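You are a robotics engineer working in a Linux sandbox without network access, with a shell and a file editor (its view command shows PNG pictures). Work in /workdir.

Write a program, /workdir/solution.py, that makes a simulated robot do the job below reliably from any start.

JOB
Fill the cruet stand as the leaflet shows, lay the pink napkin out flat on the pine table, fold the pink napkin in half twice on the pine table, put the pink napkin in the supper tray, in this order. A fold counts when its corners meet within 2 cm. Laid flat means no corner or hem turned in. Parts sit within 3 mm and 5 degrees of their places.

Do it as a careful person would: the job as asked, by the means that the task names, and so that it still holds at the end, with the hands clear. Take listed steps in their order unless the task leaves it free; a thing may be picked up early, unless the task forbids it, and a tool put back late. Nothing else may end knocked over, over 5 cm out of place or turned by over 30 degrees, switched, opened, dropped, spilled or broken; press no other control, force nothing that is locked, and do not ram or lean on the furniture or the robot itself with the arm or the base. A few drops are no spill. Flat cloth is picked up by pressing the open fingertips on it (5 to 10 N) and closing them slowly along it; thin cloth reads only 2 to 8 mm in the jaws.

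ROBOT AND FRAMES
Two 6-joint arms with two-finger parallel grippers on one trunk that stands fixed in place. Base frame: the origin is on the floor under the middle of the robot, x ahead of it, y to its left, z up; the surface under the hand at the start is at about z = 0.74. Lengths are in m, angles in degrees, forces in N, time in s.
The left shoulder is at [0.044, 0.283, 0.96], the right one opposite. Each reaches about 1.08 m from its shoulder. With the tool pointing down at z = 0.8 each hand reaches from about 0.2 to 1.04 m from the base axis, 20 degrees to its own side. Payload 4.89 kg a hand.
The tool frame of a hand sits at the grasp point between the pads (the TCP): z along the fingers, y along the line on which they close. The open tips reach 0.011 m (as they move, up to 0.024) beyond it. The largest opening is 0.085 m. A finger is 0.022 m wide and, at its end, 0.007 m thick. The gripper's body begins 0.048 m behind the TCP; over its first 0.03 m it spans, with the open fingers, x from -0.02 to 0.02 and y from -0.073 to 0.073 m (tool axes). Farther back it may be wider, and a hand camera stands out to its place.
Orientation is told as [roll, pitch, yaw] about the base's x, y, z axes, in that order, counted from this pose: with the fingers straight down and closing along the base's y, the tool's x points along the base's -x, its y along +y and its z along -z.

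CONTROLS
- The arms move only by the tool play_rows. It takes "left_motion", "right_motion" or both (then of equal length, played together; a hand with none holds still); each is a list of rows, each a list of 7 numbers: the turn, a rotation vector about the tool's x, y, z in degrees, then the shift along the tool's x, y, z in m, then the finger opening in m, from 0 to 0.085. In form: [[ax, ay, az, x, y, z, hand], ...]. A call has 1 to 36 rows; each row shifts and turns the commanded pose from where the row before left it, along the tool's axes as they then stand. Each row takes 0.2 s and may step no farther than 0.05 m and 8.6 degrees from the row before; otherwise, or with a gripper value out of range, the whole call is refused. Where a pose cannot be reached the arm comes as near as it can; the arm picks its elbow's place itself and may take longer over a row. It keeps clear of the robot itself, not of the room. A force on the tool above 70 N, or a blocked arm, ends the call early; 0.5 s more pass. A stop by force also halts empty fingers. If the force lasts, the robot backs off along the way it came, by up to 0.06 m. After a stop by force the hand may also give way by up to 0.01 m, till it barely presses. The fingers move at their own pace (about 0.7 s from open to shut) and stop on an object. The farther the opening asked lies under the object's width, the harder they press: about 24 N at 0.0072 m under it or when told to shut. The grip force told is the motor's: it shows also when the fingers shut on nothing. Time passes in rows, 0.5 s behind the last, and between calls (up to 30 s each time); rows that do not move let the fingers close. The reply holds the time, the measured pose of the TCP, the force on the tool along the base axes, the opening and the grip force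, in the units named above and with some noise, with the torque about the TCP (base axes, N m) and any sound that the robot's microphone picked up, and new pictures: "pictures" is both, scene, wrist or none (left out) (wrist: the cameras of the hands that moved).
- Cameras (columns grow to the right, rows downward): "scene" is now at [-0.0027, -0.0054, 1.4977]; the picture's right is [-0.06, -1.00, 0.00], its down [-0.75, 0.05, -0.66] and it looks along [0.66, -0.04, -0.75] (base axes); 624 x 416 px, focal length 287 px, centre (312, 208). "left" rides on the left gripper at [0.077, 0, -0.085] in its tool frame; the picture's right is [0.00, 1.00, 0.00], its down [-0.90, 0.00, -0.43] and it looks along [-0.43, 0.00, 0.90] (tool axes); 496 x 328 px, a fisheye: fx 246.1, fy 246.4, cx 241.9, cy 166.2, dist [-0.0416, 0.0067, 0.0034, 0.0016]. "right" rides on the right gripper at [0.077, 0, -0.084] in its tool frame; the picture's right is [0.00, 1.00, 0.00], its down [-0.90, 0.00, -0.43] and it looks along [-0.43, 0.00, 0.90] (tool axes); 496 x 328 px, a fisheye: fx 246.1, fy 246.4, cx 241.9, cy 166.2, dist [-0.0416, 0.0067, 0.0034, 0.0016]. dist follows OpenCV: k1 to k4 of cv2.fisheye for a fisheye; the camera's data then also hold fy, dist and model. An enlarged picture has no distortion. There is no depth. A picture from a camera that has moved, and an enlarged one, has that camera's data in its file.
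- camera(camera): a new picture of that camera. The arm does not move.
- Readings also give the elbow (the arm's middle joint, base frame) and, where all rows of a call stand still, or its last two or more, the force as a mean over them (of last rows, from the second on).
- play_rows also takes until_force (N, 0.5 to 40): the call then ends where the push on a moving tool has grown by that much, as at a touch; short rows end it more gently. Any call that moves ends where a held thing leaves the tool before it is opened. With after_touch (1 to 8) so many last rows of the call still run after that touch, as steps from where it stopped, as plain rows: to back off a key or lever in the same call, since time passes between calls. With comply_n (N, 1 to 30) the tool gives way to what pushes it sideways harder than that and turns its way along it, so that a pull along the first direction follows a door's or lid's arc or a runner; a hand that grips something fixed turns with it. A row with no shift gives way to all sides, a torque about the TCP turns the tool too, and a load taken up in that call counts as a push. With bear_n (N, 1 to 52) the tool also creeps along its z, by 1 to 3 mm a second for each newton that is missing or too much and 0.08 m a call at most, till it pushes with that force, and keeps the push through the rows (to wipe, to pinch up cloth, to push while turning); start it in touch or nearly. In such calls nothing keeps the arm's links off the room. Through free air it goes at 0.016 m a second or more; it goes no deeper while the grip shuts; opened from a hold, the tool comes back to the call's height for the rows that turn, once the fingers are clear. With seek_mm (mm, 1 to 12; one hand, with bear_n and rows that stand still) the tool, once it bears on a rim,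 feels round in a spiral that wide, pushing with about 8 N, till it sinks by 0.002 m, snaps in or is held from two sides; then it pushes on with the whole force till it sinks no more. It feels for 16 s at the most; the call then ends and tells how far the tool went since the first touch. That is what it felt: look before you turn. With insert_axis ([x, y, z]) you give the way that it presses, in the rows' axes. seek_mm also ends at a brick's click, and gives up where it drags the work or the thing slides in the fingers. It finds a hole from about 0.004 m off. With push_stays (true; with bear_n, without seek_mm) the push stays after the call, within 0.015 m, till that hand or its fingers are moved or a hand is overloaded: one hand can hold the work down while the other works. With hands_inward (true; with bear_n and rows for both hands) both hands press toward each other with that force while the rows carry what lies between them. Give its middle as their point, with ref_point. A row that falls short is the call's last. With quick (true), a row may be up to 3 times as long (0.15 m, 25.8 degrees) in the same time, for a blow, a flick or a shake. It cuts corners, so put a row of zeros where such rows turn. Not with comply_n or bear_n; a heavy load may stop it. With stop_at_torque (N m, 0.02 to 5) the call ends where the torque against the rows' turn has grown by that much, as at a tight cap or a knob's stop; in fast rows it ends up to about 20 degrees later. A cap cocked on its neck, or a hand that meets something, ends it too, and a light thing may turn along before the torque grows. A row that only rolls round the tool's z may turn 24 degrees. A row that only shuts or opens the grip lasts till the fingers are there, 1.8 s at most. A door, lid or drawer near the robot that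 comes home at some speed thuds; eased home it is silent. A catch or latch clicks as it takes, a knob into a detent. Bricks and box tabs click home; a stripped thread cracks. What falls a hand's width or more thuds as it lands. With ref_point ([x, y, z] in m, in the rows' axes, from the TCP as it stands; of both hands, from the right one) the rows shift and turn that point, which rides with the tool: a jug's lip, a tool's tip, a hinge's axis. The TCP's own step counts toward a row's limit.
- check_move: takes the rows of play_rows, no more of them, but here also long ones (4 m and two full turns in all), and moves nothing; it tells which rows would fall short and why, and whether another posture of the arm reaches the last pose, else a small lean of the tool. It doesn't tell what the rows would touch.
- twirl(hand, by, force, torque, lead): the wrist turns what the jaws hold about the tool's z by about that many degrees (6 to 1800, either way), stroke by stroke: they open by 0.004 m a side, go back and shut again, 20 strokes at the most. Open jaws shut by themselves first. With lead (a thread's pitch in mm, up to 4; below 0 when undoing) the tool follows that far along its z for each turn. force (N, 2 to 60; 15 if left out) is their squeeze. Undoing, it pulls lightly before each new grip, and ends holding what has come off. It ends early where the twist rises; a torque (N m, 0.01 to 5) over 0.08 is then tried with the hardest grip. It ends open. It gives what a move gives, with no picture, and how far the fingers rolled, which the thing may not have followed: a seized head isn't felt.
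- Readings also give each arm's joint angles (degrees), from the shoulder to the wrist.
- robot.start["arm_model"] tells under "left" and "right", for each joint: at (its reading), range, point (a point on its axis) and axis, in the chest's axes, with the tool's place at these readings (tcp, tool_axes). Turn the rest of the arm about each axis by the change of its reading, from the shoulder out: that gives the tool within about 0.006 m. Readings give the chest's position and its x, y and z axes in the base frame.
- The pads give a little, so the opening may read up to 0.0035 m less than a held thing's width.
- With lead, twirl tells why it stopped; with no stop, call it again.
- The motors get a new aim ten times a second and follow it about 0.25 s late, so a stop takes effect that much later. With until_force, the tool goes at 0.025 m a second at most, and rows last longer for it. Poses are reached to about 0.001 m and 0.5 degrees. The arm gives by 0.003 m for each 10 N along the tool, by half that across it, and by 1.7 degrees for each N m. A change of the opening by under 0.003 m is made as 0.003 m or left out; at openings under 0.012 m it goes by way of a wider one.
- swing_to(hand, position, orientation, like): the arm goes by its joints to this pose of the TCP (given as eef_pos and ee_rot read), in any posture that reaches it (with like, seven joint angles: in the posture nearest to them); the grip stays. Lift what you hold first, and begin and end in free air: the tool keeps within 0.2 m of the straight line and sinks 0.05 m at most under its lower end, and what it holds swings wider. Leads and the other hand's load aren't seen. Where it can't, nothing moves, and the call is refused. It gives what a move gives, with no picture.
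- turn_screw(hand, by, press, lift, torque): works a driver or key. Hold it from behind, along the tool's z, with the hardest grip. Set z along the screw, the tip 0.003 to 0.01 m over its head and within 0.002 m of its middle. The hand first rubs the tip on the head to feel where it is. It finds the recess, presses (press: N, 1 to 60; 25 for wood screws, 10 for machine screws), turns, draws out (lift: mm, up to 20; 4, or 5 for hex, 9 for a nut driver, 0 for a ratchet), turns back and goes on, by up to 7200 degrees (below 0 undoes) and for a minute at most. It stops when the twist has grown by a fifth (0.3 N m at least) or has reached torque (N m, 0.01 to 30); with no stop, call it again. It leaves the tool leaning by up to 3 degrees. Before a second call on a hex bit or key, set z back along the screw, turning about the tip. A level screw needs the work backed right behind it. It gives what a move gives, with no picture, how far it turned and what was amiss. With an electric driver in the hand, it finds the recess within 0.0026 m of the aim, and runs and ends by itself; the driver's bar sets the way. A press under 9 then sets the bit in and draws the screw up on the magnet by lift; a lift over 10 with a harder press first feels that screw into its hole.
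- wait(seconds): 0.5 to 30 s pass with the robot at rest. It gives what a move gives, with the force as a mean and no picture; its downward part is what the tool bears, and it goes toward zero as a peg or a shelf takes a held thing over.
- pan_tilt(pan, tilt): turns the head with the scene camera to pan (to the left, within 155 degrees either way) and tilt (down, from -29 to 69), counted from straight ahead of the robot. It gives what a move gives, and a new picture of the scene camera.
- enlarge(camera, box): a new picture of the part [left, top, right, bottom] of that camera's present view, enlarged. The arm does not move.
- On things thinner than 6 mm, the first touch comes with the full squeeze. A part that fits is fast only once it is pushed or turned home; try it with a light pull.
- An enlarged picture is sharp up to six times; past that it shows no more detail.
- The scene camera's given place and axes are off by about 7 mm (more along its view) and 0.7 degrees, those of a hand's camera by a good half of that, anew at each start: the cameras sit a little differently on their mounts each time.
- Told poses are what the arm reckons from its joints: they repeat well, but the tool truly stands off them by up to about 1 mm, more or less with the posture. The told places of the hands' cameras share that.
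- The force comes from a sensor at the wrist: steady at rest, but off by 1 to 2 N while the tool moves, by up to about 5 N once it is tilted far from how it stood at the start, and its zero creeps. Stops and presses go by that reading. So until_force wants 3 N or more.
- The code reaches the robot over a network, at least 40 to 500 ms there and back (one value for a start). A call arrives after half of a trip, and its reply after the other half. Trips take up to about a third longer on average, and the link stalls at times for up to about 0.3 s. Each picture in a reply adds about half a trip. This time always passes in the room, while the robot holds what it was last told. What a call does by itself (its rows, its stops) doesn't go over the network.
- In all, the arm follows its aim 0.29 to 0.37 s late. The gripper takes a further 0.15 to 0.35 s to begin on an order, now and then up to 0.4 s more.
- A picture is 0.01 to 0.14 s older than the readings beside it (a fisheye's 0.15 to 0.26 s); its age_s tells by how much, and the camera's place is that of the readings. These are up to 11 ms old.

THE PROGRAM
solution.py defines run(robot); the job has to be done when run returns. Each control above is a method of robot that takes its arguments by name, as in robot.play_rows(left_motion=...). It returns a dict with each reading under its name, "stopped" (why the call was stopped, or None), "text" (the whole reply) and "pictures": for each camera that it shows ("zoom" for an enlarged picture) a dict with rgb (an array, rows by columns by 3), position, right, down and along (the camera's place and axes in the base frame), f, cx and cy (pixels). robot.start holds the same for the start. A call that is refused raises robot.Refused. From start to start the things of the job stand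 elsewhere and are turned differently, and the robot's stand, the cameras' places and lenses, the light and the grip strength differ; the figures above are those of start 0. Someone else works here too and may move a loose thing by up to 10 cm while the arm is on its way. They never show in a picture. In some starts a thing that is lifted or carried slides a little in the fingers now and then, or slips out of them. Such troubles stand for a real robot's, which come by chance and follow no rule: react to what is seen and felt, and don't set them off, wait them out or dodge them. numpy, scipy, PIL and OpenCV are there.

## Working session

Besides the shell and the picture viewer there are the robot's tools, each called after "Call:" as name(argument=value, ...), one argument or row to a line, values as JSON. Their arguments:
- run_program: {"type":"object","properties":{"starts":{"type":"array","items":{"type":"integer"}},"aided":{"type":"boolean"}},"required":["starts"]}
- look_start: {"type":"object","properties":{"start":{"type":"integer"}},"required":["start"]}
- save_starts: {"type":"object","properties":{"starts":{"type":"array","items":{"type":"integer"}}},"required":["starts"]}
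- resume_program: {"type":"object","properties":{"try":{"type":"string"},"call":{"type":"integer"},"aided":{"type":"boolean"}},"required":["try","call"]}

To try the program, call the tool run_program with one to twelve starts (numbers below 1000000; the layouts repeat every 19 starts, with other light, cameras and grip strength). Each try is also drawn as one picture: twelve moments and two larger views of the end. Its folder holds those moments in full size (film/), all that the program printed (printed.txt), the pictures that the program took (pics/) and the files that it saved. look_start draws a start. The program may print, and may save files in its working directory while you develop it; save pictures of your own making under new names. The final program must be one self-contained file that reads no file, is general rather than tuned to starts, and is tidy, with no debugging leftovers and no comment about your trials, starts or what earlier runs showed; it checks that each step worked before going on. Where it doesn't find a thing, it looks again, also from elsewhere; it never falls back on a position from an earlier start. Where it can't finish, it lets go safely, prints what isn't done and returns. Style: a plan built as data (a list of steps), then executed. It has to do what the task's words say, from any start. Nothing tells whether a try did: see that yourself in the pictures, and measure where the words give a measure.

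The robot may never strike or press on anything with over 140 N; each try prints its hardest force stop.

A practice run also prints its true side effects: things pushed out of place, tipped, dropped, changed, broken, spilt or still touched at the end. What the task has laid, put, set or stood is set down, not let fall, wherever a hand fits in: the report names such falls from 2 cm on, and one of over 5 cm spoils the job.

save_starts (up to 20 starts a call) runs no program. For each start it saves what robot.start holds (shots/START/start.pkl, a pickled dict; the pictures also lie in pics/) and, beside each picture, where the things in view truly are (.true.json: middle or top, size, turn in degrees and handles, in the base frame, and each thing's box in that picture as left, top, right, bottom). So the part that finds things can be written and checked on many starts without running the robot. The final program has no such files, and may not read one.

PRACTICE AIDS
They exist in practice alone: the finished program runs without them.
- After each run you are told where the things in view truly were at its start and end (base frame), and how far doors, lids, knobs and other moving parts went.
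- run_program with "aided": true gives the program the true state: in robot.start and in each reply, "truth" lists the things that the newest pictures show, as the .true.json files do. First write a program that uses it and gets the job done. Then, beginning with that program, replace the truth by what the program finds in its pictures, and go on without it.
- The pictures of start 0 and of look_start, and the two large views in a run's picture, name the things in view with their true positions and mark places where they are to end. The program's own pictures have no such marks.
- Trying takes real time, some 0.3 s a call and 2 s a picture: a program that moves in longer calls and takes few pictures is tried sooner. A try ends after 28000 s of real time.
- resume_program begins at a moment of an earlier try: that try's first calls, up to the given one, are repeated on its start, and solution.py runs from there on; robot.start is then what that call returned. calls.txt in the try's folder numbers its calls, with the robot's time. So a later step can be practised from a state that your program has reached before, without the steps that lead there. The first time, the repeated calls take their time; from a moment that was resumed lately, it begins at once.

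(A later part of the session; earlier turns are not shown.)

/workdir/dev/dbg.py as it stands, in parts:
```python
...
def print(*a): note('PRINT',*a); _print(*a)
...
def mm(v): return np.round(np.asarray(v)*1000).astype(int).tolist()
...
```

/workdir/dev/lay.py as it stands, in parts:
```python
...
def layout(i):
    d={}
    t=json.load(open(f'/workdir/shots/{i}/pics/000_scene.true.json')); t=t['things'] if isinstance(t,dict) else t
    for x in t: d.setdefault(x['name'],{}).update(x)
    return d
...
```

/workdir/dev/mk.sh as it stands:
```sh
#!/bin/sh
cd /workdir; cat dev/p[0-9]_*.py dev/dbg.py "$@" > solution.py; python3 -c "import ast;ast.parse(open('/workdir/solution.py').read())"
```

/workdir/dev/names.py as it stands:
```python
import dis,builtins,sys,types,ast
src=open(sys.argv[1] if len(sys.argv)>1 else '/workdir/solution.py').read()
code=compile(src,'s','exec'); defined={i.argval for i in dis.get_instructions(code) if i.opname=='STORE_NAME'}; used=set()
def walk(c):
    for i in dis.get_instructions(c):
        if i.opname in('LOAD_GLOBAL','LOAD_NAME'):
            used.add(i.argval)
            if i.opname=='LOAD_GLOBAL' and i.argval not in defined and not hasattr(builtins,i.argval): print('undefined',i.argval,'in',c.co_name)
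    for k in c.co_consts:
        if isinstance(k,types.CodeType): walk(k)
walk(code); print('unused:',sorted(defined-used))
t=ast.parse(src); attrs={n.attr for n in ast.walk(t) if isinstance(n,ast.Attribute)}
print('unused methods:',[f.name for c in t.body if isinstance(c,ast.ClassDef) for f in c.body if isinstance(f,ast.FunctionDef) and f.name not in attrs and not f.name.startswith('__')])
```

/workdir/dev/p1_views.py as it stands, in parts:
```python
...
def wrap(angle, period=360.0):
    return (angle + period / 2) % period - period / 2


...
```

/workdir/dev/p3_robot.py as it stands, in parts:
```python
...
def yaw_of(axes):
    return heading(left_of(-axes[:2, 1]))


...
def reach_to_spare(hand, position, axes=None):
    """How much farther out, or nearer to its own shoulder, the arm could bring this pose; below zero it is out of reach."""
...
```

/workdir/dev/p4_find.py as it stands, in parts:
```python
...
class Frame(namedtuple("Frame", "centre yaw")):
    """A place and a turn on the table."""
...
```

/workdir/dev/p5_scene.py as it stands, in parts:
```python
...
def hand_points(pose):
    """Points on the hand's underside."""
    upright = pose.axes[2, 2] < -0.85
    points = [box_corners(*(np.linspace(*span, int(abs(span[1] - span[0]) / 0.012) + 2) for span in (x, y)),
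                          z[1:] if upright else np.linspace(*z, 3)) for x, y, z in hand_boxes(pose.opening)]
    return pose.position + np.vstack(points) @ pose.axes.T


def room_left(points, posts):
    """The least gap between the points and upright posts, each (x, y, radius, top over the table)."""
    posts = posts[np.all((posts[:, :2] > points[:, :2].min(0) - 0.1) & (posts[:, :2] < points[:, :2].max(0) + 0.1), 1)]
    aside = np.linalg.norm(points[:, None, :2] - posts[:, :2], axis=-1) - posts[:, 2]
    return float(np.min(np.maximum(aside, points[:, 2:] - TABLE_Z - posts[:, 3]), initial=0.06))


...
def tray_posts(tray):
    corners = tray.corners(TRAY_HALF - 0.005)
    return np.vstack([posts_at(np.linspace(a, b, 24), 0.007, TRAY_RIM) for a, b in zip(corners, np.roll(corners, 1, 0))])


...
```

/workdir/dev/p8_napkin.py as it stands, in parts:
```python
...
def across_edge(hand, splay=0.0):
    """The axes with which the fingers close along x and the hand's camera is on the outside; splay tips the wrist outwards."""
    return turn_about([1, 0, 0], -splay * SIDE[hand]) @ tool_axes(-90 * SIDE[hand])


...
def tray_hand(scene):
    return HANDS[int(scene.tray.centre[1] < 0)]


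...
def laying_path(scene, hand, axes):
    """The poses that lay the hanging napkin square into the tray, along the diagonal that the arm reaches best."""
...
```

```bash
cd /workdir && sed -n 301,600p dev/p8_*.py
```

```text
def pinch_pair(scene, cloth, left, right):
    """Pinch two corners, drawing the first one away if the other hand needs the room. Returns the axes for hanging."""
    rig = scene.rig
    way = -np.sign(hem_frame(left.tip, right.tip).to_local(cloth.centre)[0])
    outwards = {hand: unit([way, SIDE[hand]]) for hand in HANDS}
    corners = {"left": left, "right": right}
    first, second = sorted(HANDS, key=lambda hand: -corners[hand].merit)
    axes = {first: pinch(scene, first, corners[first], outwards[first])}
    apart = corners[first].tip - corners[second].tip
    outward = unit(unit(apart) + [0, SIDE[first] * np.clip((0.26 - np.linalg.norm(apart)) / 0.06, 0.0, 1.0)])
    goal = corners[second].tip + max(HANDS_APART, np.linalg.norm(apart) - 0.04) * outward
    rig.go({first: [tips_at(goal, 0.035, axes[first])]}, speed=0.1)
    check_held(rig, [first])
    cloth = look_at_napkin(scene, cloth.centre, 0.22)
    others = [corner for corner in (cloth.corners if cloth else []) if distance(corner.tip + 0.03 * corner.inward, goal) > 0.15]
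    corner = max(others, default=corners[second], key=lambda corner: corner.merit - 8 * distance(corner.tip, corners[second].tip))
    axes[second] = pinch(scene, second, corner, outwards[second])
    return axes


def hang_and_sweep(scene, axes, leans, opening):
    """Lift the napkin by two corners, draw the hem taut, and pull it onto the bed over the table's edge, which smooths it."""
    rig, bed = scene.rig, scene.bed
    tips = [rig.tips(hand) for hand in HANDS]
    hem = hem_frame(*tips)
    span, depth = np.clip(distance(*tips) - 0.01, 0.17, NAPKIN - 0.08), float(np.clip(bed.to_local(hem.centre)[0], 0.04, 0.2))

    def poses(depth, height, lean=0.0):
        return {hand: posed(bed, [depth, span / 2 * SIDE[hand]], height, axes[hand], lean) for hand in HANDS}

    halfway = hem.towards(Frame(bed.to_base([depth, 0.0]), bed.yaw), 0.5)
    turning = {hand: tips_at(halfway.to_base([0.0, span / 2 * SIDE[hand]]), 0.1, halfway_between(rig.aim[hand].axes, pose.axes))
               for hand, pose in poses(depth, 0.16).items()}
    rig.go(in_step([turning, poses(depth, 0.16), poses(0.06, HANG_HEIGHT)]), speed=0.18)
    check_held(rig, HANDS)
    span = NAPKIN
    rig.move(in_step([poses(0.06, HANG_HEIGHT)]), speed=0.01, until_force=3)
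    span = distance(*map(rig.tips, HANDS)) - 0.005
    note("  taut", span)
    check_held(rig, HANDS)
    end = BED_DEPTH - BITE
    lean = steepest_lean(scene, lambda lean: poses(end, 0.016, lean), leans)
    rig.go(in_step([poses(0.06, HANG_HEIGHT), poses(-0.02, HANG_HEIGHT), poses(-0.02, 0.13)]), speed=0.18)
    rig.go(in_step([poses(0.05, 0.085), poses(0.13, 0.05, lean / 2), poses(end - 0.03, 0.03, lean), poses(end, 0.016, lean)]), speed=0.12)
    check_held(rig, HANDS)
    note("  lean", lean)
    rig.let_go(HANDS, opening)


def spread_once(scene, cloth):
    """One round of lifting the napkin by its near hem, or else by its best two corners, and laying it down."""
    if cloth.near_side_is_whole():
        left, right = cloth.quad_corners()[:2]
    else:
        left, right = max(itertools.permutations(corners_on_table(scene, cloth), 2), key=lambda pair: pair_merit(cloth, *pair))
    hem, width = hem_frame(left.tip, right.tip), distance(left.tip, right.tip)
    note("  pair", left, right, pair_merit(cloth, left, right))
    square = all(corner.merit > OPEN_CORNER and corner.inward @ direction(hem.yaw - 45 * SIDE[hand]) > 0.9
                 for hand, corner in zip(HANDS, (left, right)))
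    if square and width > 0.23 and abs(wrap(hem.yaw - scene.bed.yaw)) < 50:
        slide_hem_over_edge(scene, left, right)
        axes, _ = scoop_both_ends(scene, width)
        hang_and_sweep(scene, axes, (40, 30, 20, 10), 0.02)
    else:
        hang_and_sweep(scene, pinch_pair(scene, cloth, left, right), (20, 10, 0), 0.05)


def shake_out(scene, cloth):
    """Lift the napkin by the tip of a fold alone, so that its layers fall apart, and lay it down again."""
    rig = scene.rig
    corner = min(corners_on_table(scene, cloth), key=lambda corner: corner.merit + corner.inward @ unit(corner.tip - cloth.centre))
    hand = HANDS[int(scene.bed.to_local(corner.tip)[1] < 0)]
    axes = pinch(scene, hand, corner, direction(scene.bed.yaw))
    rig.go({hand: [tips_at(cloth.centre, 0.2, axes), tips_at(scene.bed.to_base([0.06, 0.0]), 0.38, axes)]}, speed=0.18, rest=5)
    check_held(rig, [hand])
    draw_onto_bed(scene, [hand])
    rig.let_go([hand], 0.05)


def spread_napkin(scene):
    cloth = find_napkin(scene)
    for _ in range(5):
        if cloth.is_folded(0):
            return
        (shake_out if cloth.is_folded(1, 0.03) or cloth.is_folded(2, 0.025) else spread_once)(scene, cloth)
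        cloth = find_napkin(scene)
    if not cloth.is_folded(0):
        raise Trouble("the napkin does not lie flat")


# ---------------------------------------------------------------- folding

PULL_BACK, MEETING, SPRING_BACK = 0.05, 0.004, 0.002

# How the held end comes down on the other: how far short of its goal, how high, and what share of the last lean.
DESCENT = ((0.13, 0.12, 0.35), (0.063, 0.08, 0.8), (0.026, 0.04, 1.0))


def bite_of(scene, hand, stripe, layers):
    """How much of the napkin's end the fingers have taken, told by how far ahead of them its first stripe lies."""
    fingertips = Frame(scene.rig.tips(hand)[:2], scene.bed.yaw)
    return stripe - stripe_ahead(scene.rig.picture(hand), fingertips, 0.0025 * layers)


def fold_over(scene, width, lengths, stripe, layers):
    """Take the end that hangs over the edge and lay it on the far one.

    lengths are those of the left and right side; stripe is how far from that end the first stripe runs.
    """
    rig, bed = scene.rig, scene.bed
    axes, inset = scoop_both_ends(scene, width)
    bites = np.array([bite_of(scene, hand, stripe, layers) for hand in HANDS])
    note("  bites", bites, stripe)
    bites = np.clip(bites, 0.015, 0.036)
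    across = np.array([bed.to_local(rig.tips(hand))[1] for hand in HANDS])
    outwards = inset * np.array([SIDE[hand] for hand in HANDS])
    far = np.column_stack([np.array(lengths) - bites - PULL_BACK, across + outwards])

    def poses(depths, height, lean, shift=0.0):
        return {hand: posed(bed, [depth, place + shift], height, axes[hand], lean) for hand, depth, place in zip(HANDS, depths, across)}

    def over_goal(short, height, lean):
        return poses(far[:, 0] - bites + SPRING_BACK - short, height, lean, np.mean(far[:, 1] - outwards - across))

    def far_corners():
        check_held(rig, HANDS)
        expected = [Corner(bed.to_base(place), -direction(bed.yaw + 45 * SIDE[hand]), 0.0) for hand, place in zip(HANDS, far)]
        return np.array([bed.to_local((sight_corner(scene, hand, corner, 0.03) or corner).tip) for hand, corner in zip(HANDS, expected)])

    lean = steepest_lean(scene, lambda lean: over_goal(-0.01, 0.016, lean), (45, 38, 30, 20))
    rig.go(in_step([poses([-PULL_BACK] * 2, 0.03, 0), poses([0.0] * 2, 0.075, 0)]), speed=0.1)
    lead = np.zeros(2)
    for _ in range(3):
        short, height, share = DESCENT[0]
        rig.go(in_step([over_goal(short, height, share * lean)]), speed=0.1, rest=2)
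        far = far_corners()
        rig.go(in_step([over_goal(short - lead, height, share * lean) for short, height, share in DESCENT[1:]]
                       + [over_goal(0.0, 0.016, lean)]), speed=0.08, rest=2)
        gaps = np.maximum(far_corners()[:, 0] - far[:, 0], 0.0)
        note("  lean", lean, "gaps", gaps)
        gauge(scene, "landed")
        if gaps.max() < MEETING:
            break
        lead += np.maximum(gaps - 0.001, 0.0)
        far[:, 0] += gaps
        rig.go(in_step([over_goal(short, height, share * lean) for short, height, share in DESCENT[:0:-1]]), speed=0.1)
    rig.let_go(HANDS, 0.016 + 0.004 * layers)
    if gaps.max() > 3 * MEETING:
        raise Spoilt("the corners of the fold do not meet")


def first_fold(scene):
    cloth = find_folded(scene, 0)
    width, right, _, left = cloth.sides()
    slide_hem_over_edge(scene, *cloth.quad_corners()[:2])
    fold_over(scene, width, (left, right), cloth.first_stripe(0), 1)
    find_folded(scene, 1)


def second_fold(scene):
    """Turn the folded napkin till one end hangs over the edge, and fold that end over."""
    bed, cloth = scene.bed, find_folded(scene, 1)
    corners, tips, sides = cloth.quad_corners(), cloth.quad(), cloth.sides()
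    half = max(sides[0] + sides[2], sides[1] + sides[3]) / 4
    if sides[0] > sides[1]:
        near, far = HANDS if bed.centre[1] > 0 else HANDS[::-1]
        along, stripe = SIDE[near] * (tips[1] + tips[2] - tips[0] - tips[3]), cloth.first_stripe(2 + SIDE[near])
        marks = list(zip(HANDS, corners[:2]))
        scene.open_way = direction(bed.yaw + 45 * SIDE[near])
    else:
        near, far = HANDS
        along, stripe = tips[2] + tips[3] - tips[0] - tips[1], cloth.first_stripe(0)
        marks = [(near, corners[0]), (far, corners[2])]
    fingers = {near: ([0.04 - half, 0.0], tool_axes(0), 0.0), far: ([half - 0.04, 0.0], tool_axes(90 * SIDE[near]), 0.0)}
    slide(scene, fingers, Frame(tips.mean(0), heading(along)), Frame(bed.to_base([half - OVERHANG, 0.0]), bed.yaw), marks)
    gauge(scene, "turned")
    fold_over(scene, NAPKIN / 2, (2 * half, 2 * half), stripe, 2)
    find_folded(scene, 2)


# ---------------------------------------------------------------- into the tray

CORNER_OVERHANG = 0.034

# How the napkin is laid down while it hangs from its open corner: the fingertips' place along
# the tray's diagonal, their height over its floor, and the hand's lean.
LAYING = ((0.15, 0.225, 0), (0.11, 0.18, -10), (0.04, 0.115, -25), (-0.03, 0.055, -40), (-0.075, 0.016, -40))


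def turn_corner_to_edge(scene):
    """Slide the folded napkin till its four corners hang over the edge together. Returns their place along the edge."""
    bed, hand, cloth = scene.bed, tray_hand(scene), find_folded(scene, 2)
    if scene.tray.holds(cloth.outline, TRAY_HALF).any():
        raise Spoilt("the napkin lies on the tray's rim")
    centre, tip = cloth.quad().mean(0), max(cloth.quad(), key=scene.open_way.dot)
    half = distance(centre, tip)
    posts = np.vstack([scene.posts(cloth=False), tray_posts(scene.tray_home or scene.tray)])

    def room(across):
        berth = ring(at_height(bed.to_base([half - CORNER_OVERHANG, across]), 0.0), half, np.arange(-90, 91, 10))[0]
        return min(room_left(berth, posts), 0.03) + 0.01 * across * SIDE[hand]

    start = Frame(centre, heading(centre - tip))
    across = max(SIDE[hand] * np.arange(-0.1, 0.041, 0.01), key=room)
    goal = Frame(bed.to_base([half - CORNER_OVERHANG, across]), bed.yaw)
    depth, place = bed.to_local(tip)
    note("  corner", depth, place, across, room(across))
    if abs(depth + CORNER_OVERHANG) < 0.008 and start.is_near(goal, 0.03, 12):
        return place
    slide(scene, {hand: ([0.0, 0.0], tool_axes(-45 * np.sign(start.yaw)), WIDE_OPEN)}, start, goal, level=0.004)
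    scene.open_way = -direction(bed.yaw)
    gauge(scene, "slid")
    return across


def laying_path(scene, hand, axes):
    """The poses that lay the hanging napkin square into the tray, along the diagonal that the arm reaches best."""
    posts = scene.posts(cloth=False)

    def path(turn, least_lean):
        diagonal = Frame(scene.tray.centre, wrap(scene.tray.yaw, 90) + turn)
        return [posed(diagonal, [along, 0.0], TRAY_FLOOR + height, axes, min(lean, least_lean)) for along, height, lean in LAYING]

    def merit(poses):
        return min(0.008, *(min(reach_to_spare(hand, pose.position, pose.axes), room_left(hand_points(pose), posts)) for pose in poses))

    return max((path(turn * SIDE[hand], least_lean) for least_lean in (0, -12, -25) for turn in (-45, 45)), key=merit)


def lies_in_tray(scene):
    scene.look_over("stand", "tray")
    cloth = look_at_napkin(scene, scene.tray.centre)
    if cloth is not None:
        note("  in tray", mm(scene.tray.to_local(cloth.centre)), mm(TRAY_HALF - np.abs(scene.tray.to_local(cloth.outline)).max(0)))
    return cloth is not None and cloth.is_folded(2, 0.024) and scene.tray.holds(cloth.outline, TRAY_HALF + 0.005).all()


def put_in_tray(scene):
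    """Take the folded napkin by all four corners, and lay it into the tray."""
    if lies_in_tray(scene):
        return
    rig, bed, hand = scene.rig, scene.bed, tray_hand(scene)
    place, axes = turn_corner_to_edge(scene), across_edge(hand)
    scoop(scene, {hand: place}, {hand: axes})
    rig.go({hand: [posed(bed, [0.0, place], 0.06, axes, -20), posed(bed, [0.08, place], 0.23, axes)]}, speed=0.12)
    for _ in range(3):
        check_held(rig, [hand])
        path = laying_path(scene, hand, axes)
        rig.go({hand: path[:1]}, speed=0.15, rest=3)
        if not tray_has_moved(scene):
            break
    check_held(rig, [hand])
    gauge(scene, "hanging")
    rig.go({hand: path[1:]}, speed=0.07, rest=1)
    gauge(scene, "laid")
    rig.let_go([hand], 0.028)
    if not lies_in_tray(scene):
        raise Spoilt("the napkin does not lie folded in the tray")
```

```bash
cd /workdir && cat dev/lay.py dev/ds.py dev/dv.py; sh dev/mk.sh; python3 dev/names.py; nproc; cat shots/0/pics/*scene*.true.json | head -c 2500
```

```text
exec(open('/workdir/dev/dv.py').read())
def layout(i):
    d={}
    t=json.load(open(f'/workdir/shots/{i}/pics/000_scene.true.json')); t=t['things'] if isinstance(t,dict) else t
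    for x in t: d.setdefault(x['name'],{}).update(x)
    return d
if __name__=='__main__':
    ims=[]
    for i in range(19):
        d=layout(i); S=330; im=np.full((260,400,3),255,np.uint8)
        px=lambda p:(int(200-p[1]*S),int(255-(p[0]-0.32)*S))
        def poly(c,col,t=1): cv2.polylines(im,[np.array([px(p) for p in c],np.int32)],True,col,t,cv2.LINE_AA)
        T=d['pine table']; poly(Frame(np.array(T['top'][:2]),0).corners(TABLE_HALF),(150,100,0))
        xe=T['top'][0]-0.34
        if 'cruet stand' in d: s=d['cruet stand']; poly(Frame(np.array(s['centre'][:2]),s['yaw']).corners(STAND_HALF),(90,40,0),2)
        if 'supper tray' in d: s=d['supper tray']; poly(Frame(np.array(s.get('centre',s.get('top'))[:2]),s['yaw']).corners(np.array(s['size'][:2])/2),(0,100,0),2)
        n=d.get('pink napkin')
        if n:
            poly(n['corners'],(255,0,150))
        for k in PARTS:
            if k in d: cv2.circle(im,px(d[k]['centre']),5,(150,150,150),1)
        cv2.line(im,px((0.33,0)),px((0.36,0)),(0,0,0))
        poly(Frame(np.array([xe+0.16,0.0]),0).corners((0.15,0.15)),(0,0,255))
        cv2.putText(im,f'{i} xe={xe:.2f}',(5,15),0,0.5,(0,0,0),1,cv2.LINE_AA); ims.append(im)
    ims.append(ims[0]*0+255)
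    save('/workdir/tmp/lay.png',np.vstack([np.hstack(ims[r*4:r*4+4]) for r in range(5)]))
exec(open('/workdir/dev/dv.py').read())
def triplets(run):
    fs=sorted(glob.glob(f'/workdir/runs/{run}/pics/*_zoom.png')); out=[]
    num=lambda f:int(os.path.basename(f).split('_')[0])
    js=[json.load(open(f[:-3]+'json')) for f in fs]
    i=0
    while i+2<len(fs):
        if num(fs[i+2])-num(fs[i])==2 and all(j['position'][2]>1.4 for j in js[i:i+3]) and js[i]['cx']>js[i+1]['cx']>js[i+2]['cx'] and js[i]['cx']>500 and js[i+2]['cx']<150:
            out.append(fs[i:i+3]); i+=3
        else: i+=1
    return out
class FakeRig:
    def __init__(s,errors,pic): s.errors=errors; s.pic=pic
    def camera_now(s,c): return View(s.pic,s.errors['scene'])
def offline(run,k):
    st=pickle.load(open(f'/workdir/runs/{run}/state.pkl','rb'))
    pics=[load(f) for f in triplets(run)[k]]
    scene=Scene(FakeRig(st['errors'],pics[1])); scene.table=Frame(*st['table'])
    c=scene.table.corners(TABLE_HALF); scene.grid=Grid(c.min(0),c.max(0),0.004)
    return scene,Sight([View(p,st['errors']['scene']) for p in pics]),st
def zoom_of(run,n):
    ns=[int(l.split()[0]) for l in open(f'/workdir/runs/{run}/moves.txt') if ' enlarge ' in l and l[0].isdigit()]
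    fs=sorted(glob.glob(f'/workdir/runs/{run}/pics/*_zoom.png'))
    return fs[ns.index(n)] if n in ns and len(fs)==len(ns) else None
import sys,glob,json,time,os,pickle
for f in sorted(glob.glob('/workdir/dev/p[0-9]_*.py')): exec(compile(open(f).read(),f,'exec'))
np.set_printoptions(precision=4,suppress=True,linewidth=160)
def load(f):
    p=json.load(open(f[:-3]+'json')); p['rgb']=cv2.imread(f)[...,::-1].copy(); return p
def save(f,rgb): cv2.imwrite(f,np.clip(rgb,0,255).astype(np.uint8)[...,::-1])
def things(f):
    t=json.load(open(f)); t=t['things'] if isinstance(t,dict) else t
    d={}
    for x in t: d.setdefault(x['name'],{}).update(x)
    return d
def note(*a): print(*a)
def keep(name,rgb): save(f'/workdir/tmp/{name}.png',rgb)
def draw_cloth(view,c,extra=()):
    im=np.ascontiguousarray(view.from_above(c.grid,0.002)[0]); px=lambda p:tuple(np.round(c.grid.pixels(p)).astype(int))
    for p in c.outline[::4]: cv2.circle(im,px(p),0,(0,0,255),-1)
    for k in c.corners: cv2.line(im,px(k.tip),px(k.tip+0.02*k.inward),(0,120,0),1)
    for p in extra: cv2.circle(im,px(np.array(p)),3,(255,0,0),1)
    im=np.ascontiguousarray(im[::-1,::-1]); H,W=im.shape[:2]
    for k in c.corners: x,y=px(k.tip-0.012*k.inward); cv2.putText(im,f'{k.merit:.2f}',(W-x-15,H-y+4),0,0.45,(0,0,0),1,cv2.LINE_AA)
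    return im
def mm(v): return np.round(np.asarray(v)*1000).astype(int).tolist()
unused: ['CAMERA_IN_TOOL', 'START', '__doc__', 'jaws', 'minimize', 'snapshot']
unused methods: []
2
{"time_s": 0.0, "things": [{"name": "cruet stand", "centre": [0.801, 0.15, 0.779], "size": [0.25, 0.072, 0.078], "yaw": 98.0, "tilt": 0, "foot_top_z": [0.74, 0.818], "box": [224, 167, 292, 192]}, {"name": "salt pot", "centre": [0.519, 0.144, 0.773], "size": [0.032, 0.032, 0.067], "yaw": 45.0, "tilt": 0, "foot_top_z": [0.74, 0.807], "box": [247, 227, 260, 246]}, {"name": "pepper pot", "centre": [0.678, 0.044, 0.773], "size": [0.032, 0.032, 0.067], "yaw": 111.0, "tilt": 0, "foot_top_z": [0.74, 0.807], "box": [280, 189, 290, 207]}, {"name": "vinegar bottle", "centre": [0.547, 0.269, 0.789], "size": [0.036, 0.036, 0.098], "yaw": -36.0, "tilt": 0, "foot_top_z": [0.74, 0.838], "box": [206, 217, 222, 241]}, {"name": "oil bottle", "centre": [0.704, 0.301, 0.789], "size": [0.036, 0.036, 0.098], "yaw": 66.0, "tilt": 0, "foot_top_z": [0.74, 0.838], "box": [204, 181, 219, 205]}, {"name": "mustard pot", "centre": [0.623, 0.156, 0.761], "size": [0.04, 0.04, 0.042], "yaw": -88.0, "tilt": 0, "foot_top_z": [0.74, 0.782], "box": [245, 205, 259, 221]}, {"name": "mustard lid", "centre": [0.73, 0.394, 0.753], "size": [0.042, 0.042, 0.026], "yaw": -131.0, "tilt": 0, "foot_top_z": [0.74, 0.766], "box": [182, 191, 195, 200]}, {"name": "pink napkin", "centre": [0.659, -0.098, 0.757], "corners": [[0.529, -0.084, 0.741], [0.615, -0.23, 0.741], [0.736, -0.123, 0.77], [0.7, -0.003, 0.744]], "top_z": 0.797, "own_corners": [[0.669, 0.0, 0.741], [0.736, -0.101, 0.741], [0.603, -0.222, 0.741], [0.529, -0.084, 0.741]], "lies_open": 0.27, "box": [298, 184, 366, 236]}, {"name": "pine table", "top": [0.8, -0.07, 0.74], "size": [1.28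, 0.68], "yaw": -90.0}, {"name": "supper tray", "top": [0.721, -0.388, 0.744], "size": [0.234, 0.294], "yaw": -106.0}, {"name": "supper tray", "centre": [0.721, -0.388, 0.749], "size": [0.24, 0.3, 0.018], "yaw": -106.0, "tilt": 0, "foot_top_z": [0.74, 0.758], "box": [367, 158, 440, 226]}]}
```

```bash
cd /workdir && cat > dev/e10.py <<'E'
exec(open('/workdir/dev/lay.py').read().split("if __name__")[0])
class S:
    def posts(s,cloth=False): return tray_posts(s.tray)
for i in range(19):
    d=layout(i); s=S(); t=d['supper tray']
    yaw=t['yaw']+ (90 if t['size'][0]<t['size'][1] else 0)
    s.tray=Frame(np.array(t['centre'][:2]),wrap(yaw,180)); hand=tray_hand(s)
    p=laying_path(s,hand,across_edge(hand))
    print(i,mm(s.tray.centre),s.tray.yaw,hand,'yaw',round(yaw_of(p[0].axes)),[mm(reach_to_spare(hand,q.position,q.axes)) for q in p],[mm(room_left(hand_points(q),s.posts())) for q in p], round(np.degrees(np.arccos(-p[0].axes[2,2]))))
E
python3 dev/e10.py
```

```text
0 [721, -388] -16.0 right yaw 119 [76, 173, 315, 228, 193] [60, 60, 60, 49, 13] 0
1 [634, -378] 1.0 right yaw 136 [173, 263, 263, 185, 163] [60, 60, 60, 49, 13] 0
2 [681, -297] 17.0 right yaw 152 [134, 215, 324, 268, 253] [60, 60, 60, 49, 13] 0
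3 [765, -349] 18.0 right yaw 153 [75, 147, 242, 306, 321] [60, 60, 60, 49, 13] 0
4 [707, -247] -9.0 right yaw 126 [64, 163, 310, 226, 188] [60, 60, 60, 49, 13] 0
5 [573, -448] -5.0 right yaw 130 [231, 301, 202, 130, 111] [60, 60, 60, 49, 13] 0
6 [627, -288] 23.0 right yaw 158 [187, 266, 283, 234, 223] [60, 60, 60, 49, 13] 0
7 [787, -400] 1.0 right yaw 136 [36, 120, 237, 325, 316] [60, 60, 60, 49, 13] 0
8 [732, -380] -17.0 right yaw 118 [64, 161, 305, 236, 200] [60, 60, 60, 49, 13] 0
9 [772, -305] 9.0 right yaw 144 [43, 126, 243, 330, 312] [60, 60, 60, 49, 13] 0
10 [736, -369] 21.0 right yaw 156 [112, 180, 268, 322, 332] [60, 60, 60, 49, 13] 0Traceback (most recent call last):
  File "/workdir/dev/e10.py", line 7, in <module>
    s.tray=Frame(np.array(t['centre'][:2]),wrap(yaw,180)); hand=tray_hand(s)
                          ~^^^^^^^^^^
KeyError: 'centre'
```

Call:
run_program(
  starts=[0,1,5,7,12,16],
  aided=true,
)

```text
start 0: the program ran to its end; ended at 2422 s after 1186 calls; force stops 0; side effects: none; picture: runs/046_start0/film.png
truly, at the start (base frame, m): cruet stand middle [0.801, 0.15, 0.779], turned 98.0 degrees; salt pot middle [0.519, 0.144, 0.773], turned 45.0 degrees; pepper pot middle [0.678, 0.044, 0.773], turned 111.0 degrees; vinegar bottle middle [0.547, 0.269, 0.789], turned -36.0 degrees; oil bottle middle [0.704, 0.301, 0.789], turned 66.0 degrees; mustard pot middle [0.623, 0.156, 0.761], turned -88.0 degrees; mustard lid middle [0.73, 0.394, 0.753], turned -131.0 degrees; pink napkin middle [0.659, -0.098, 0.757], its own corners [[0.669, 0.0, 0.741], [0.736, -0.101, 0.741], [0.603, -0.222, 0.741], [0.529, -0.084, 0.741]], 27% lying open; pine table top [0.8, -0.07, 0.74], turned -90.0 degrees; supper tray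 top [0.721, -0.388, 0.744], turned -106.0 degrees; supper tray middle [0.721, -0.388, 0.749], turned -106.0 degrees
truly, at the end (base frame, m): cruet stand middle [0.801, 0.149, 0.779], turned 98.0 degrees; salt pot middle [0.818, 0.052, 0.781], turned 45.0 degrees; pepper pot middle [0.811, 0.098, 0.781], turned 130.0 degrees; vinegar bottle middle [0.806, 0.144, 0.797], turned -36.0 degrees; oil bottle middle [0.799, 0.194, 0.797], turned 126.0 degrees; mustard pot middle [0.792, 0.244, 0.769], turned -138.0 degrees; mustard lid middle [0.792, 0.244, 0.796], turned 149.0 degrees; pink napkin middle [0.658, -0.143, 0.745], its own corners [[0.478, -0.263, 0.746], [0.589, -0.113, 0.747], [0.785, 0.004, 0.755], [0.737, -0.269, 0.779]], 63% lying open; pine table top [0.8, -0.07, 0.74], turned -90.0 degrees; supper tray top [0.714, -0.418, 0.744], turned -106.0 degrees
Could not put the tray back, if it was moved aside: stopped in row 10 (right hand): the held thing left the tool; the commanded pose is now the measured one.
Could not put the napkin in the tray: the napkin does not lie folded in four.
Could not make room for the napkin: stopped in row 9 (right hand): the held thing left the tool; the commanded pose is now the measured one.
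Could not lay the napkin out flat: the napkin's corner is not where it was.
Could not fold the napkin in half again: the napkin does not lie folded in four.
Could not put the napkin in the tray: the napkin does not lie folded in four.
Could not make room for the napkin: stopped in row 6 (right hand): the held thing left the tool; the commanded pose is now the measured one.
Could not lay the napkin out flat: the napkin does not lie flat.
Could not lay the napkin out flat: the napkin's corner is not where it was.
Could not lay the napkin out flat: the napkin's corner is not where it was.
Could not lay the napkin out flat: the napkin's corner is not where it was.
Could not lay the napkin out flat: the napkin's corner is not where it was.
Not done: lay the napkin out flat; fold the napkin in half; fold the napkin in half again; turn the napkin's open corner to the table's edge; put the tray back, if it was moved aside; put the napkin in the tray.

start 1: the program ran to its end; ended at 539 s after 360 calls; force stops 0; side effects: none; picture: runs/046_start1/film.png
truly, at the start (base frame, m): cruet stand middle [0.809, 0.396, 0.779], turned -73.0 degrees; salt pot middle [0.82, 0.2, 0.773], turned -47.0 degrees; pepper pot middle [0.661, 0.102, 0.773], turned 53.0 degrees; vinegar bottle middle [0.523, 0.191, 0.789], turned -33.0 degrees; oil bottle middle [0.55, 0.1, 0.789], turned 84.0 degrees; mustard pot middle [0.515, 0.275, 0.761], turned -31.0 degrees; mustard lid middle [0.729, 0.181, 0.753], turned -131.0 degrees; pink napkin middle [0.683, -0.03, 0.759], its own corners [[0.666, 0.043, 0.741], [0.752, -0.042, 0.741], [0.634, -0.139, 0.741], [0.548, -0.072, 0.741]], 26% lying open; pine table top [0.8, -0.02, 0.74], turned -90.0 degrees; supper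 tray top [0.634, -0.378, 0.744], turned -89.0 degrees; supper tray middle [0.634, -0.378, 0.749], turned -89.0 degrees
truly, at the end (base frame, m): cruet stand middle [0.809, 0.396, 0.779], turned -73.0 degrees; salt pot middle [0.776, 0.488, 0.781], turned -47.0 degrees; pepper pot middle [0.789, 0.446, 0.781], turned 73.0 degrees; vinegar bottle middle [0.804, 0.399, 0.797], turned -23.0 degrees; oil bottle middle [0.819, 0.351, 0.797], turned 154.0 degrees; mustard pot middle [0.833, 0.303, 0.769], turned -75.0 degrees; mustard lid middle [0.833, 0.303, 0.796], turned 156.0 degrees; pink napkin middle [0.626, -0.396, 0.747], its own corners [[0.557, -0.473, 0.75], [0.572, -0.456, 0.745], [0.551, -0.469, 0.75], [0.556, -0.473, 0.751]], 26% lying open; pine table top [0.8, -0.02, 0.74], turned -90.0 degrees; supper tray top [0.634, -0.378, 0.744], turned -89.0 degrees; supper tray middle [0.634, -0.378, 0.749], turned -89.0 degrees
The job is done.

start 5: the program ran to its end; ended at 668 s after 342 calls; force stops 1, the hardest at 70 N; side effects: supper napkin on the floor; picture: runs/046_start5/film.png
truly, at the start (base frame, m): cruet stand middle [0.718, 0.204, 0.779], turned -103.0 degrees; salt pot middle [0.527, 0.038, 0.773], turned -116.0 degrees; pepper pot middle [0.402, 0.215, 0.773], turned -14.0 degrees; vinegar bottle middle [0.544, 0.417, 0.789], turned 176.0 degrees; oil bottle middle [0.737, 0.413, 0.789], turned -83.0 degrees; mustard pot middle [0.599, 0.203, 0.761], turned -162.0 degrees; mustard lid middle [0.48, 0.256, 0.753], turned 9.0 degrees; pink napkin middle [0.533, -0.117, 0.757], its own corners [[0.555, -0.04, 0.741], [0.612, -0.12, 0.741], [0.481, -0.241, 0.741], [0.393, -0.103, 0.741]], 28% lying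 open; pine table top [0.7, -0.07, 0.74], turned -90.0 degrees; supper tray top [0.573, -0.448, 0.744], turned -95.0 degrees; supper tray middle [0.573, -0.448, 0.749], turned -95.0 degrees
truly, at the end (base frame, m): cruet stand middle [0.718, 0.204, 0.779], turned -103.0 degrees; salt pot middle [0.737, 0.301, 0.781], turned -116.0 degrees; pepper pot middle [0.726, 0.256, 0.781], turned -94.0 degrees; vinegar bottle middle [0.715, 0.21, 0.797], turned 166.0 degrees; oil bottle middle [0.704, 0.161, 0.797], turned -43.0 degrees; mustard pot middle [0.694, 0.113, 0.769], turned -122.0 degrees; mustard lid middle [0.694, 0.113, 0.796], turned 79.0 degrees; pink napkin middle [0.361, 0.166, 0.02], its own corners [[0.397, 0.281, 0.001], [0.319, 0.289, 0.001], [0.269, 0.101, 0.014], [0.367, 0.101, 0.001]], 28% lying open; pine table top [0.7, -0.07, 0.74], turned -90.0 degrees; supper tray top [0.573, -0.448, 0.744], turned -95.0 degrees; supper tray middle [0.573, -0.448, 0.749], turned -95.0 degrees
Could not lay the napkin out flat: the left hand fell short.
Could not lay the napkin out flat: the left hand fell short.
Could not lay the napkin out flat: stopped in row 1 (right hand): the force on the tool passed its limit at 70 N (the readings are from after the stop); the commanded pose is now the measured one.
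Could not lay the napkin out flat: the left hand fell short.
Could not lay the napkin out flat: the napkin's corner is not where it was.
Could not lay the napkin out flat: the napkin is nowhere to be seen.
Not done: lay the napkin out flat; fold the napkin in half; fold the napkin in half again; turn the napkin's open corner to the table's edge; put the tray back, if it was moved aside; put the napkin in the tray.

start 7: the program ran to its end; ended at 523 s after 338 calls; force stops 0; side effects: none; picture: runs/046_start7/film.png
truly, at the start (base frame, m): cruet stand middle [0.867, 0.292, 0.779], turned -78.0 degrees; salt pot middle [0.699, 0.424, 0.773], turned 141.0 degrees; pepper pot middle [0.724, 0.284, 0.773], turned 6.0 degrees; vinegar bottle middle [0.842, 0.018, 0.789], turned -110.0 degrees; oil bottle middle [0.575, 0.426, 0.789], turned 169.0 degrees; mustard pot middle [0.753, 0.109, 0.761], turned 17.0 degrees; mustard lid middle [0.591, 0.304, 0.753], turned 75.0 degrees; pink napkin middle [0.721, -0.087, 0.758], its own corners [[0.741, 0.001, 0.741], [0.802, -0.091, 0.741], [0.671, -0.199, 0.741], [0.583, -0.063, 0.741]], 28% lying open; pine table top [0.85, -0.07, 0.74], turned -90.0 degrees; supper tray top [0.787, -0.4, 0.744], turned -89.0 degrees; supper tray middle [0.787, -0.4, 0.749], turned -89.0 degrees
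truly, at the end (base frame, m): cruet stand middle [0.867, 0.293, 0.779], turned -79.0 degrees; salt pot middle [0.845, 0.388, 0.781], turned 170.0 degrees; pepper pot middle [0.855, 0.345, 0.781], turned -44.0 degrees; vinegar bottle middle [0.863, 0.297, 0.797], turned -100.0 degrees; oil bottle middle [0.872, 0.248, 0.797], turned -130.0 degrees; mustard pot middle [0.883, 0.197, 0.769], turned -23.0 degrees; mustard lid middle [0.882, 0.197, 0.796], turned 5.0 degrees; pink napkin middle [0.778, -0.416, 0.747], its own corners [[0.71, -0.493, 0.745], [0.707, -0.489, 0.747], [0.71, -0.494, 0.746], [0.709, -0.492, 0.745]], 26% lying open; pine table top [0.85, -0.07, 0.74], turned -90.0 degrees; supper tray top [0.787, -0.4, 0.744], turned -89.0 degrees
The job is done.

start 12: the program ran to its end; ended at 477 s after 276 calls; force stops 0; side effects: none; picture: runs/046_start12/film.png
truly, at the start (base frame, m): cruet stand middle [0.866, 0.33, 0.779], turned -87.0 degrees; salt pot middle [0.518, 0.385, 0.773], turned 47.0 degrees; pepper pot middle [0.494, 0.29, 0.773], turned 113.0 degrees; vinegar bottle middle [0.644, 0.221, 0.789], turned 23.0 degrees; oil bottle middle [0.587, 0.585, 0.789], turned 160.0 degrees; mustard pot middle [0.767, 0.505, 0.761], turned 52.0 degrees; mustard lid middle [0.724, 0.338, 0.753], turned 99.0 degrees; pink napkin middle [0.632, 0.04, 0.757], its own corners [[0.674, 0.115, 0.741], [0.702, 0.001, 0.741], [0.546, -0.039, 0.741], [0.516, 0.092, 0.743]], 26% lying open; pine table top [0.8, 0.08, 0.74], turned -90.0 degrees; supper tray top [0.64, -0.259, 0.744], turned -90.0 degrees; supper tray middle [0.64, -0.259, 0.749], turned -90.0 degrees; cruet leaflet middle [1.036, 0.263, 0.873], turned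 -93.0 degrees
truly, at the end (base frame, m): cruet stand middle [0.866, 0.33, 0.779], turned -87.0 degrees; salt pot middle [0.857, 0.428, 0.781], turned 46.0 degrees; pepper pot middle [0.86, 0.383, 0.781], turned 53.0 degrees; vinegar bottle middle [0.864, 0.335, 0.797], turned 23.0 degrees; oil bottle middle [0.866, 0.284, 0.797], turned -150.0 degrees; mustard pot middle [0.867, 0.234, 0.769], turned 2.0 degrees; mustard lid middle [0.867, 0.233, 0.796], turned 20.0 degrees; pink napkin middle [0.686, 0.065, 0.748], its own corners [[0.574, 0.174, 0.743], [0.598, -0.031, 0.741], [0.729, -0.021, 0.743], [0.73, 0.16, 0.75]], 55% lying open; pine table top [0.8, 0.08, 0.74], turned -90.0 degrees; supper tray top [0.64, -0.259, 0.744], turned -90.0 degrees
Could not lay the napkin out flat: the right hand fell short.
Could not lay the napkin out flat: the right hand fell short.
Could not lay the napkin out flat: the right hand fell short.
Could not lay the napkin out flat: the right hand fell short.
Could not lay the napkin out flat: the right hand fell short.
Could not lay the napkin out flat: the right hand fell short.
Not done: lay the napkin out flat; fold the napkin in half; fold the napkin in half again; turn the napkin's open corner to the table's edge; put the tray back, if it was moved aside; put the napkin in the tray.

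start 16: the program ran to its end; ended at 572 s after 356 calls; force stops 0; side effects: none; picture: runs/046_start16/film.png
truly, at the start (base frame, m): cruet stand middle [0.623, 0.09, 0.779], turned 20.0 degrees; salt pot middle [0.541, 0.223, 0.773], turned -83.0 degrees; pepper pot middle [0.655, 0.423, 0.773], turned 66.0 degrees; vinegar bottle middle [0.692, 0.357, 0.789], turned 32.0 degrees; oil bottle middle [0.66, 0.26, 0.789], turned 32.0 degrees; mustard pot middle [0.844, 0.389, 0.761], turned 80.0 degrees; mustard lid middle [0.828, 0.189, 0.753], turned -5.0 degrees; pink napkin middle [0.647, -0.103, 0.758], its own corners [[0.632, -0.026, 0.741], [0.72, -0.087, 0.741], [0.625, -0.215, 0.741], [0.511, -0.124, 0.741]], 26% lying open; pine table top [0.75, -0.07, 0.74], turned -90.0 degrees; supper tray top [0.749, -0.44, 0.744], turned -110.0 degrees; supper tray middle [0.749, -0.44, 0.749], turned -110.0 degrees; cruet leaflet middle [0.989, 0.117, 0.873], turned -94.0 degrees
truly, at the end (base frame, m): cruet stand middle [0.623, 0.09, 0.779], turned 20.0 degrees; salt pot middle [0.531, 0.053, 0.781], turned -82.0 degrees; pepper pot middle [0.575, 0.068, 0.781], turned 126.0 degrees; vinegar bottle middle [0.618, 0.086, 0.797], turned -29.0 degrees; oil bottle middle [0.666, 0.102, 0.797], turned 7.0 degrees; mustard pot middle [0.713, 0.119, 0.769], turned 75.0 degrees; mustard lid middle [0.713, 0.119, 0.796], turned 14.0 degrees; pink napkin middle [0.498, -0.178, 0.745], its own corners [[0.521, -0.192, 0.741], [0.384, -0.018, 0.712], [0.381, -0.321, 0.736], [0.635, -0.264, 0.776]], 57% lying open; pine table top [0.75, -0.07, 0.74], turned -90.0 degrees; supper tray top [0.748, -0.441, 0.744], turned -112.0 degrees
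Could not set the oil bottle in its place in the cruet stand: stopped in row 5 (left hand): the held thing left the tool; the commanded pose is now the measured one.
Could not lay the napkin out flat: the left hand fell short.
Could not lay the napkin out flat: the napkin is not where it was.
Could not lay the napkin out flat: the napkin is not where it was.
Could not lay the napkin out flat: the napkin is not where it was.
Could not lay the napkin out flat: the napkin is not where it was.
Could not lay the napkin out flat: the napkin is not where it was.
Not done: lay the napkin out flat; fold the napkin in half; fold the napkin in half again; turn the napkin's open corner to the table's edge; put the tray back, if it was moved aside; put the napkin in the tray.
```

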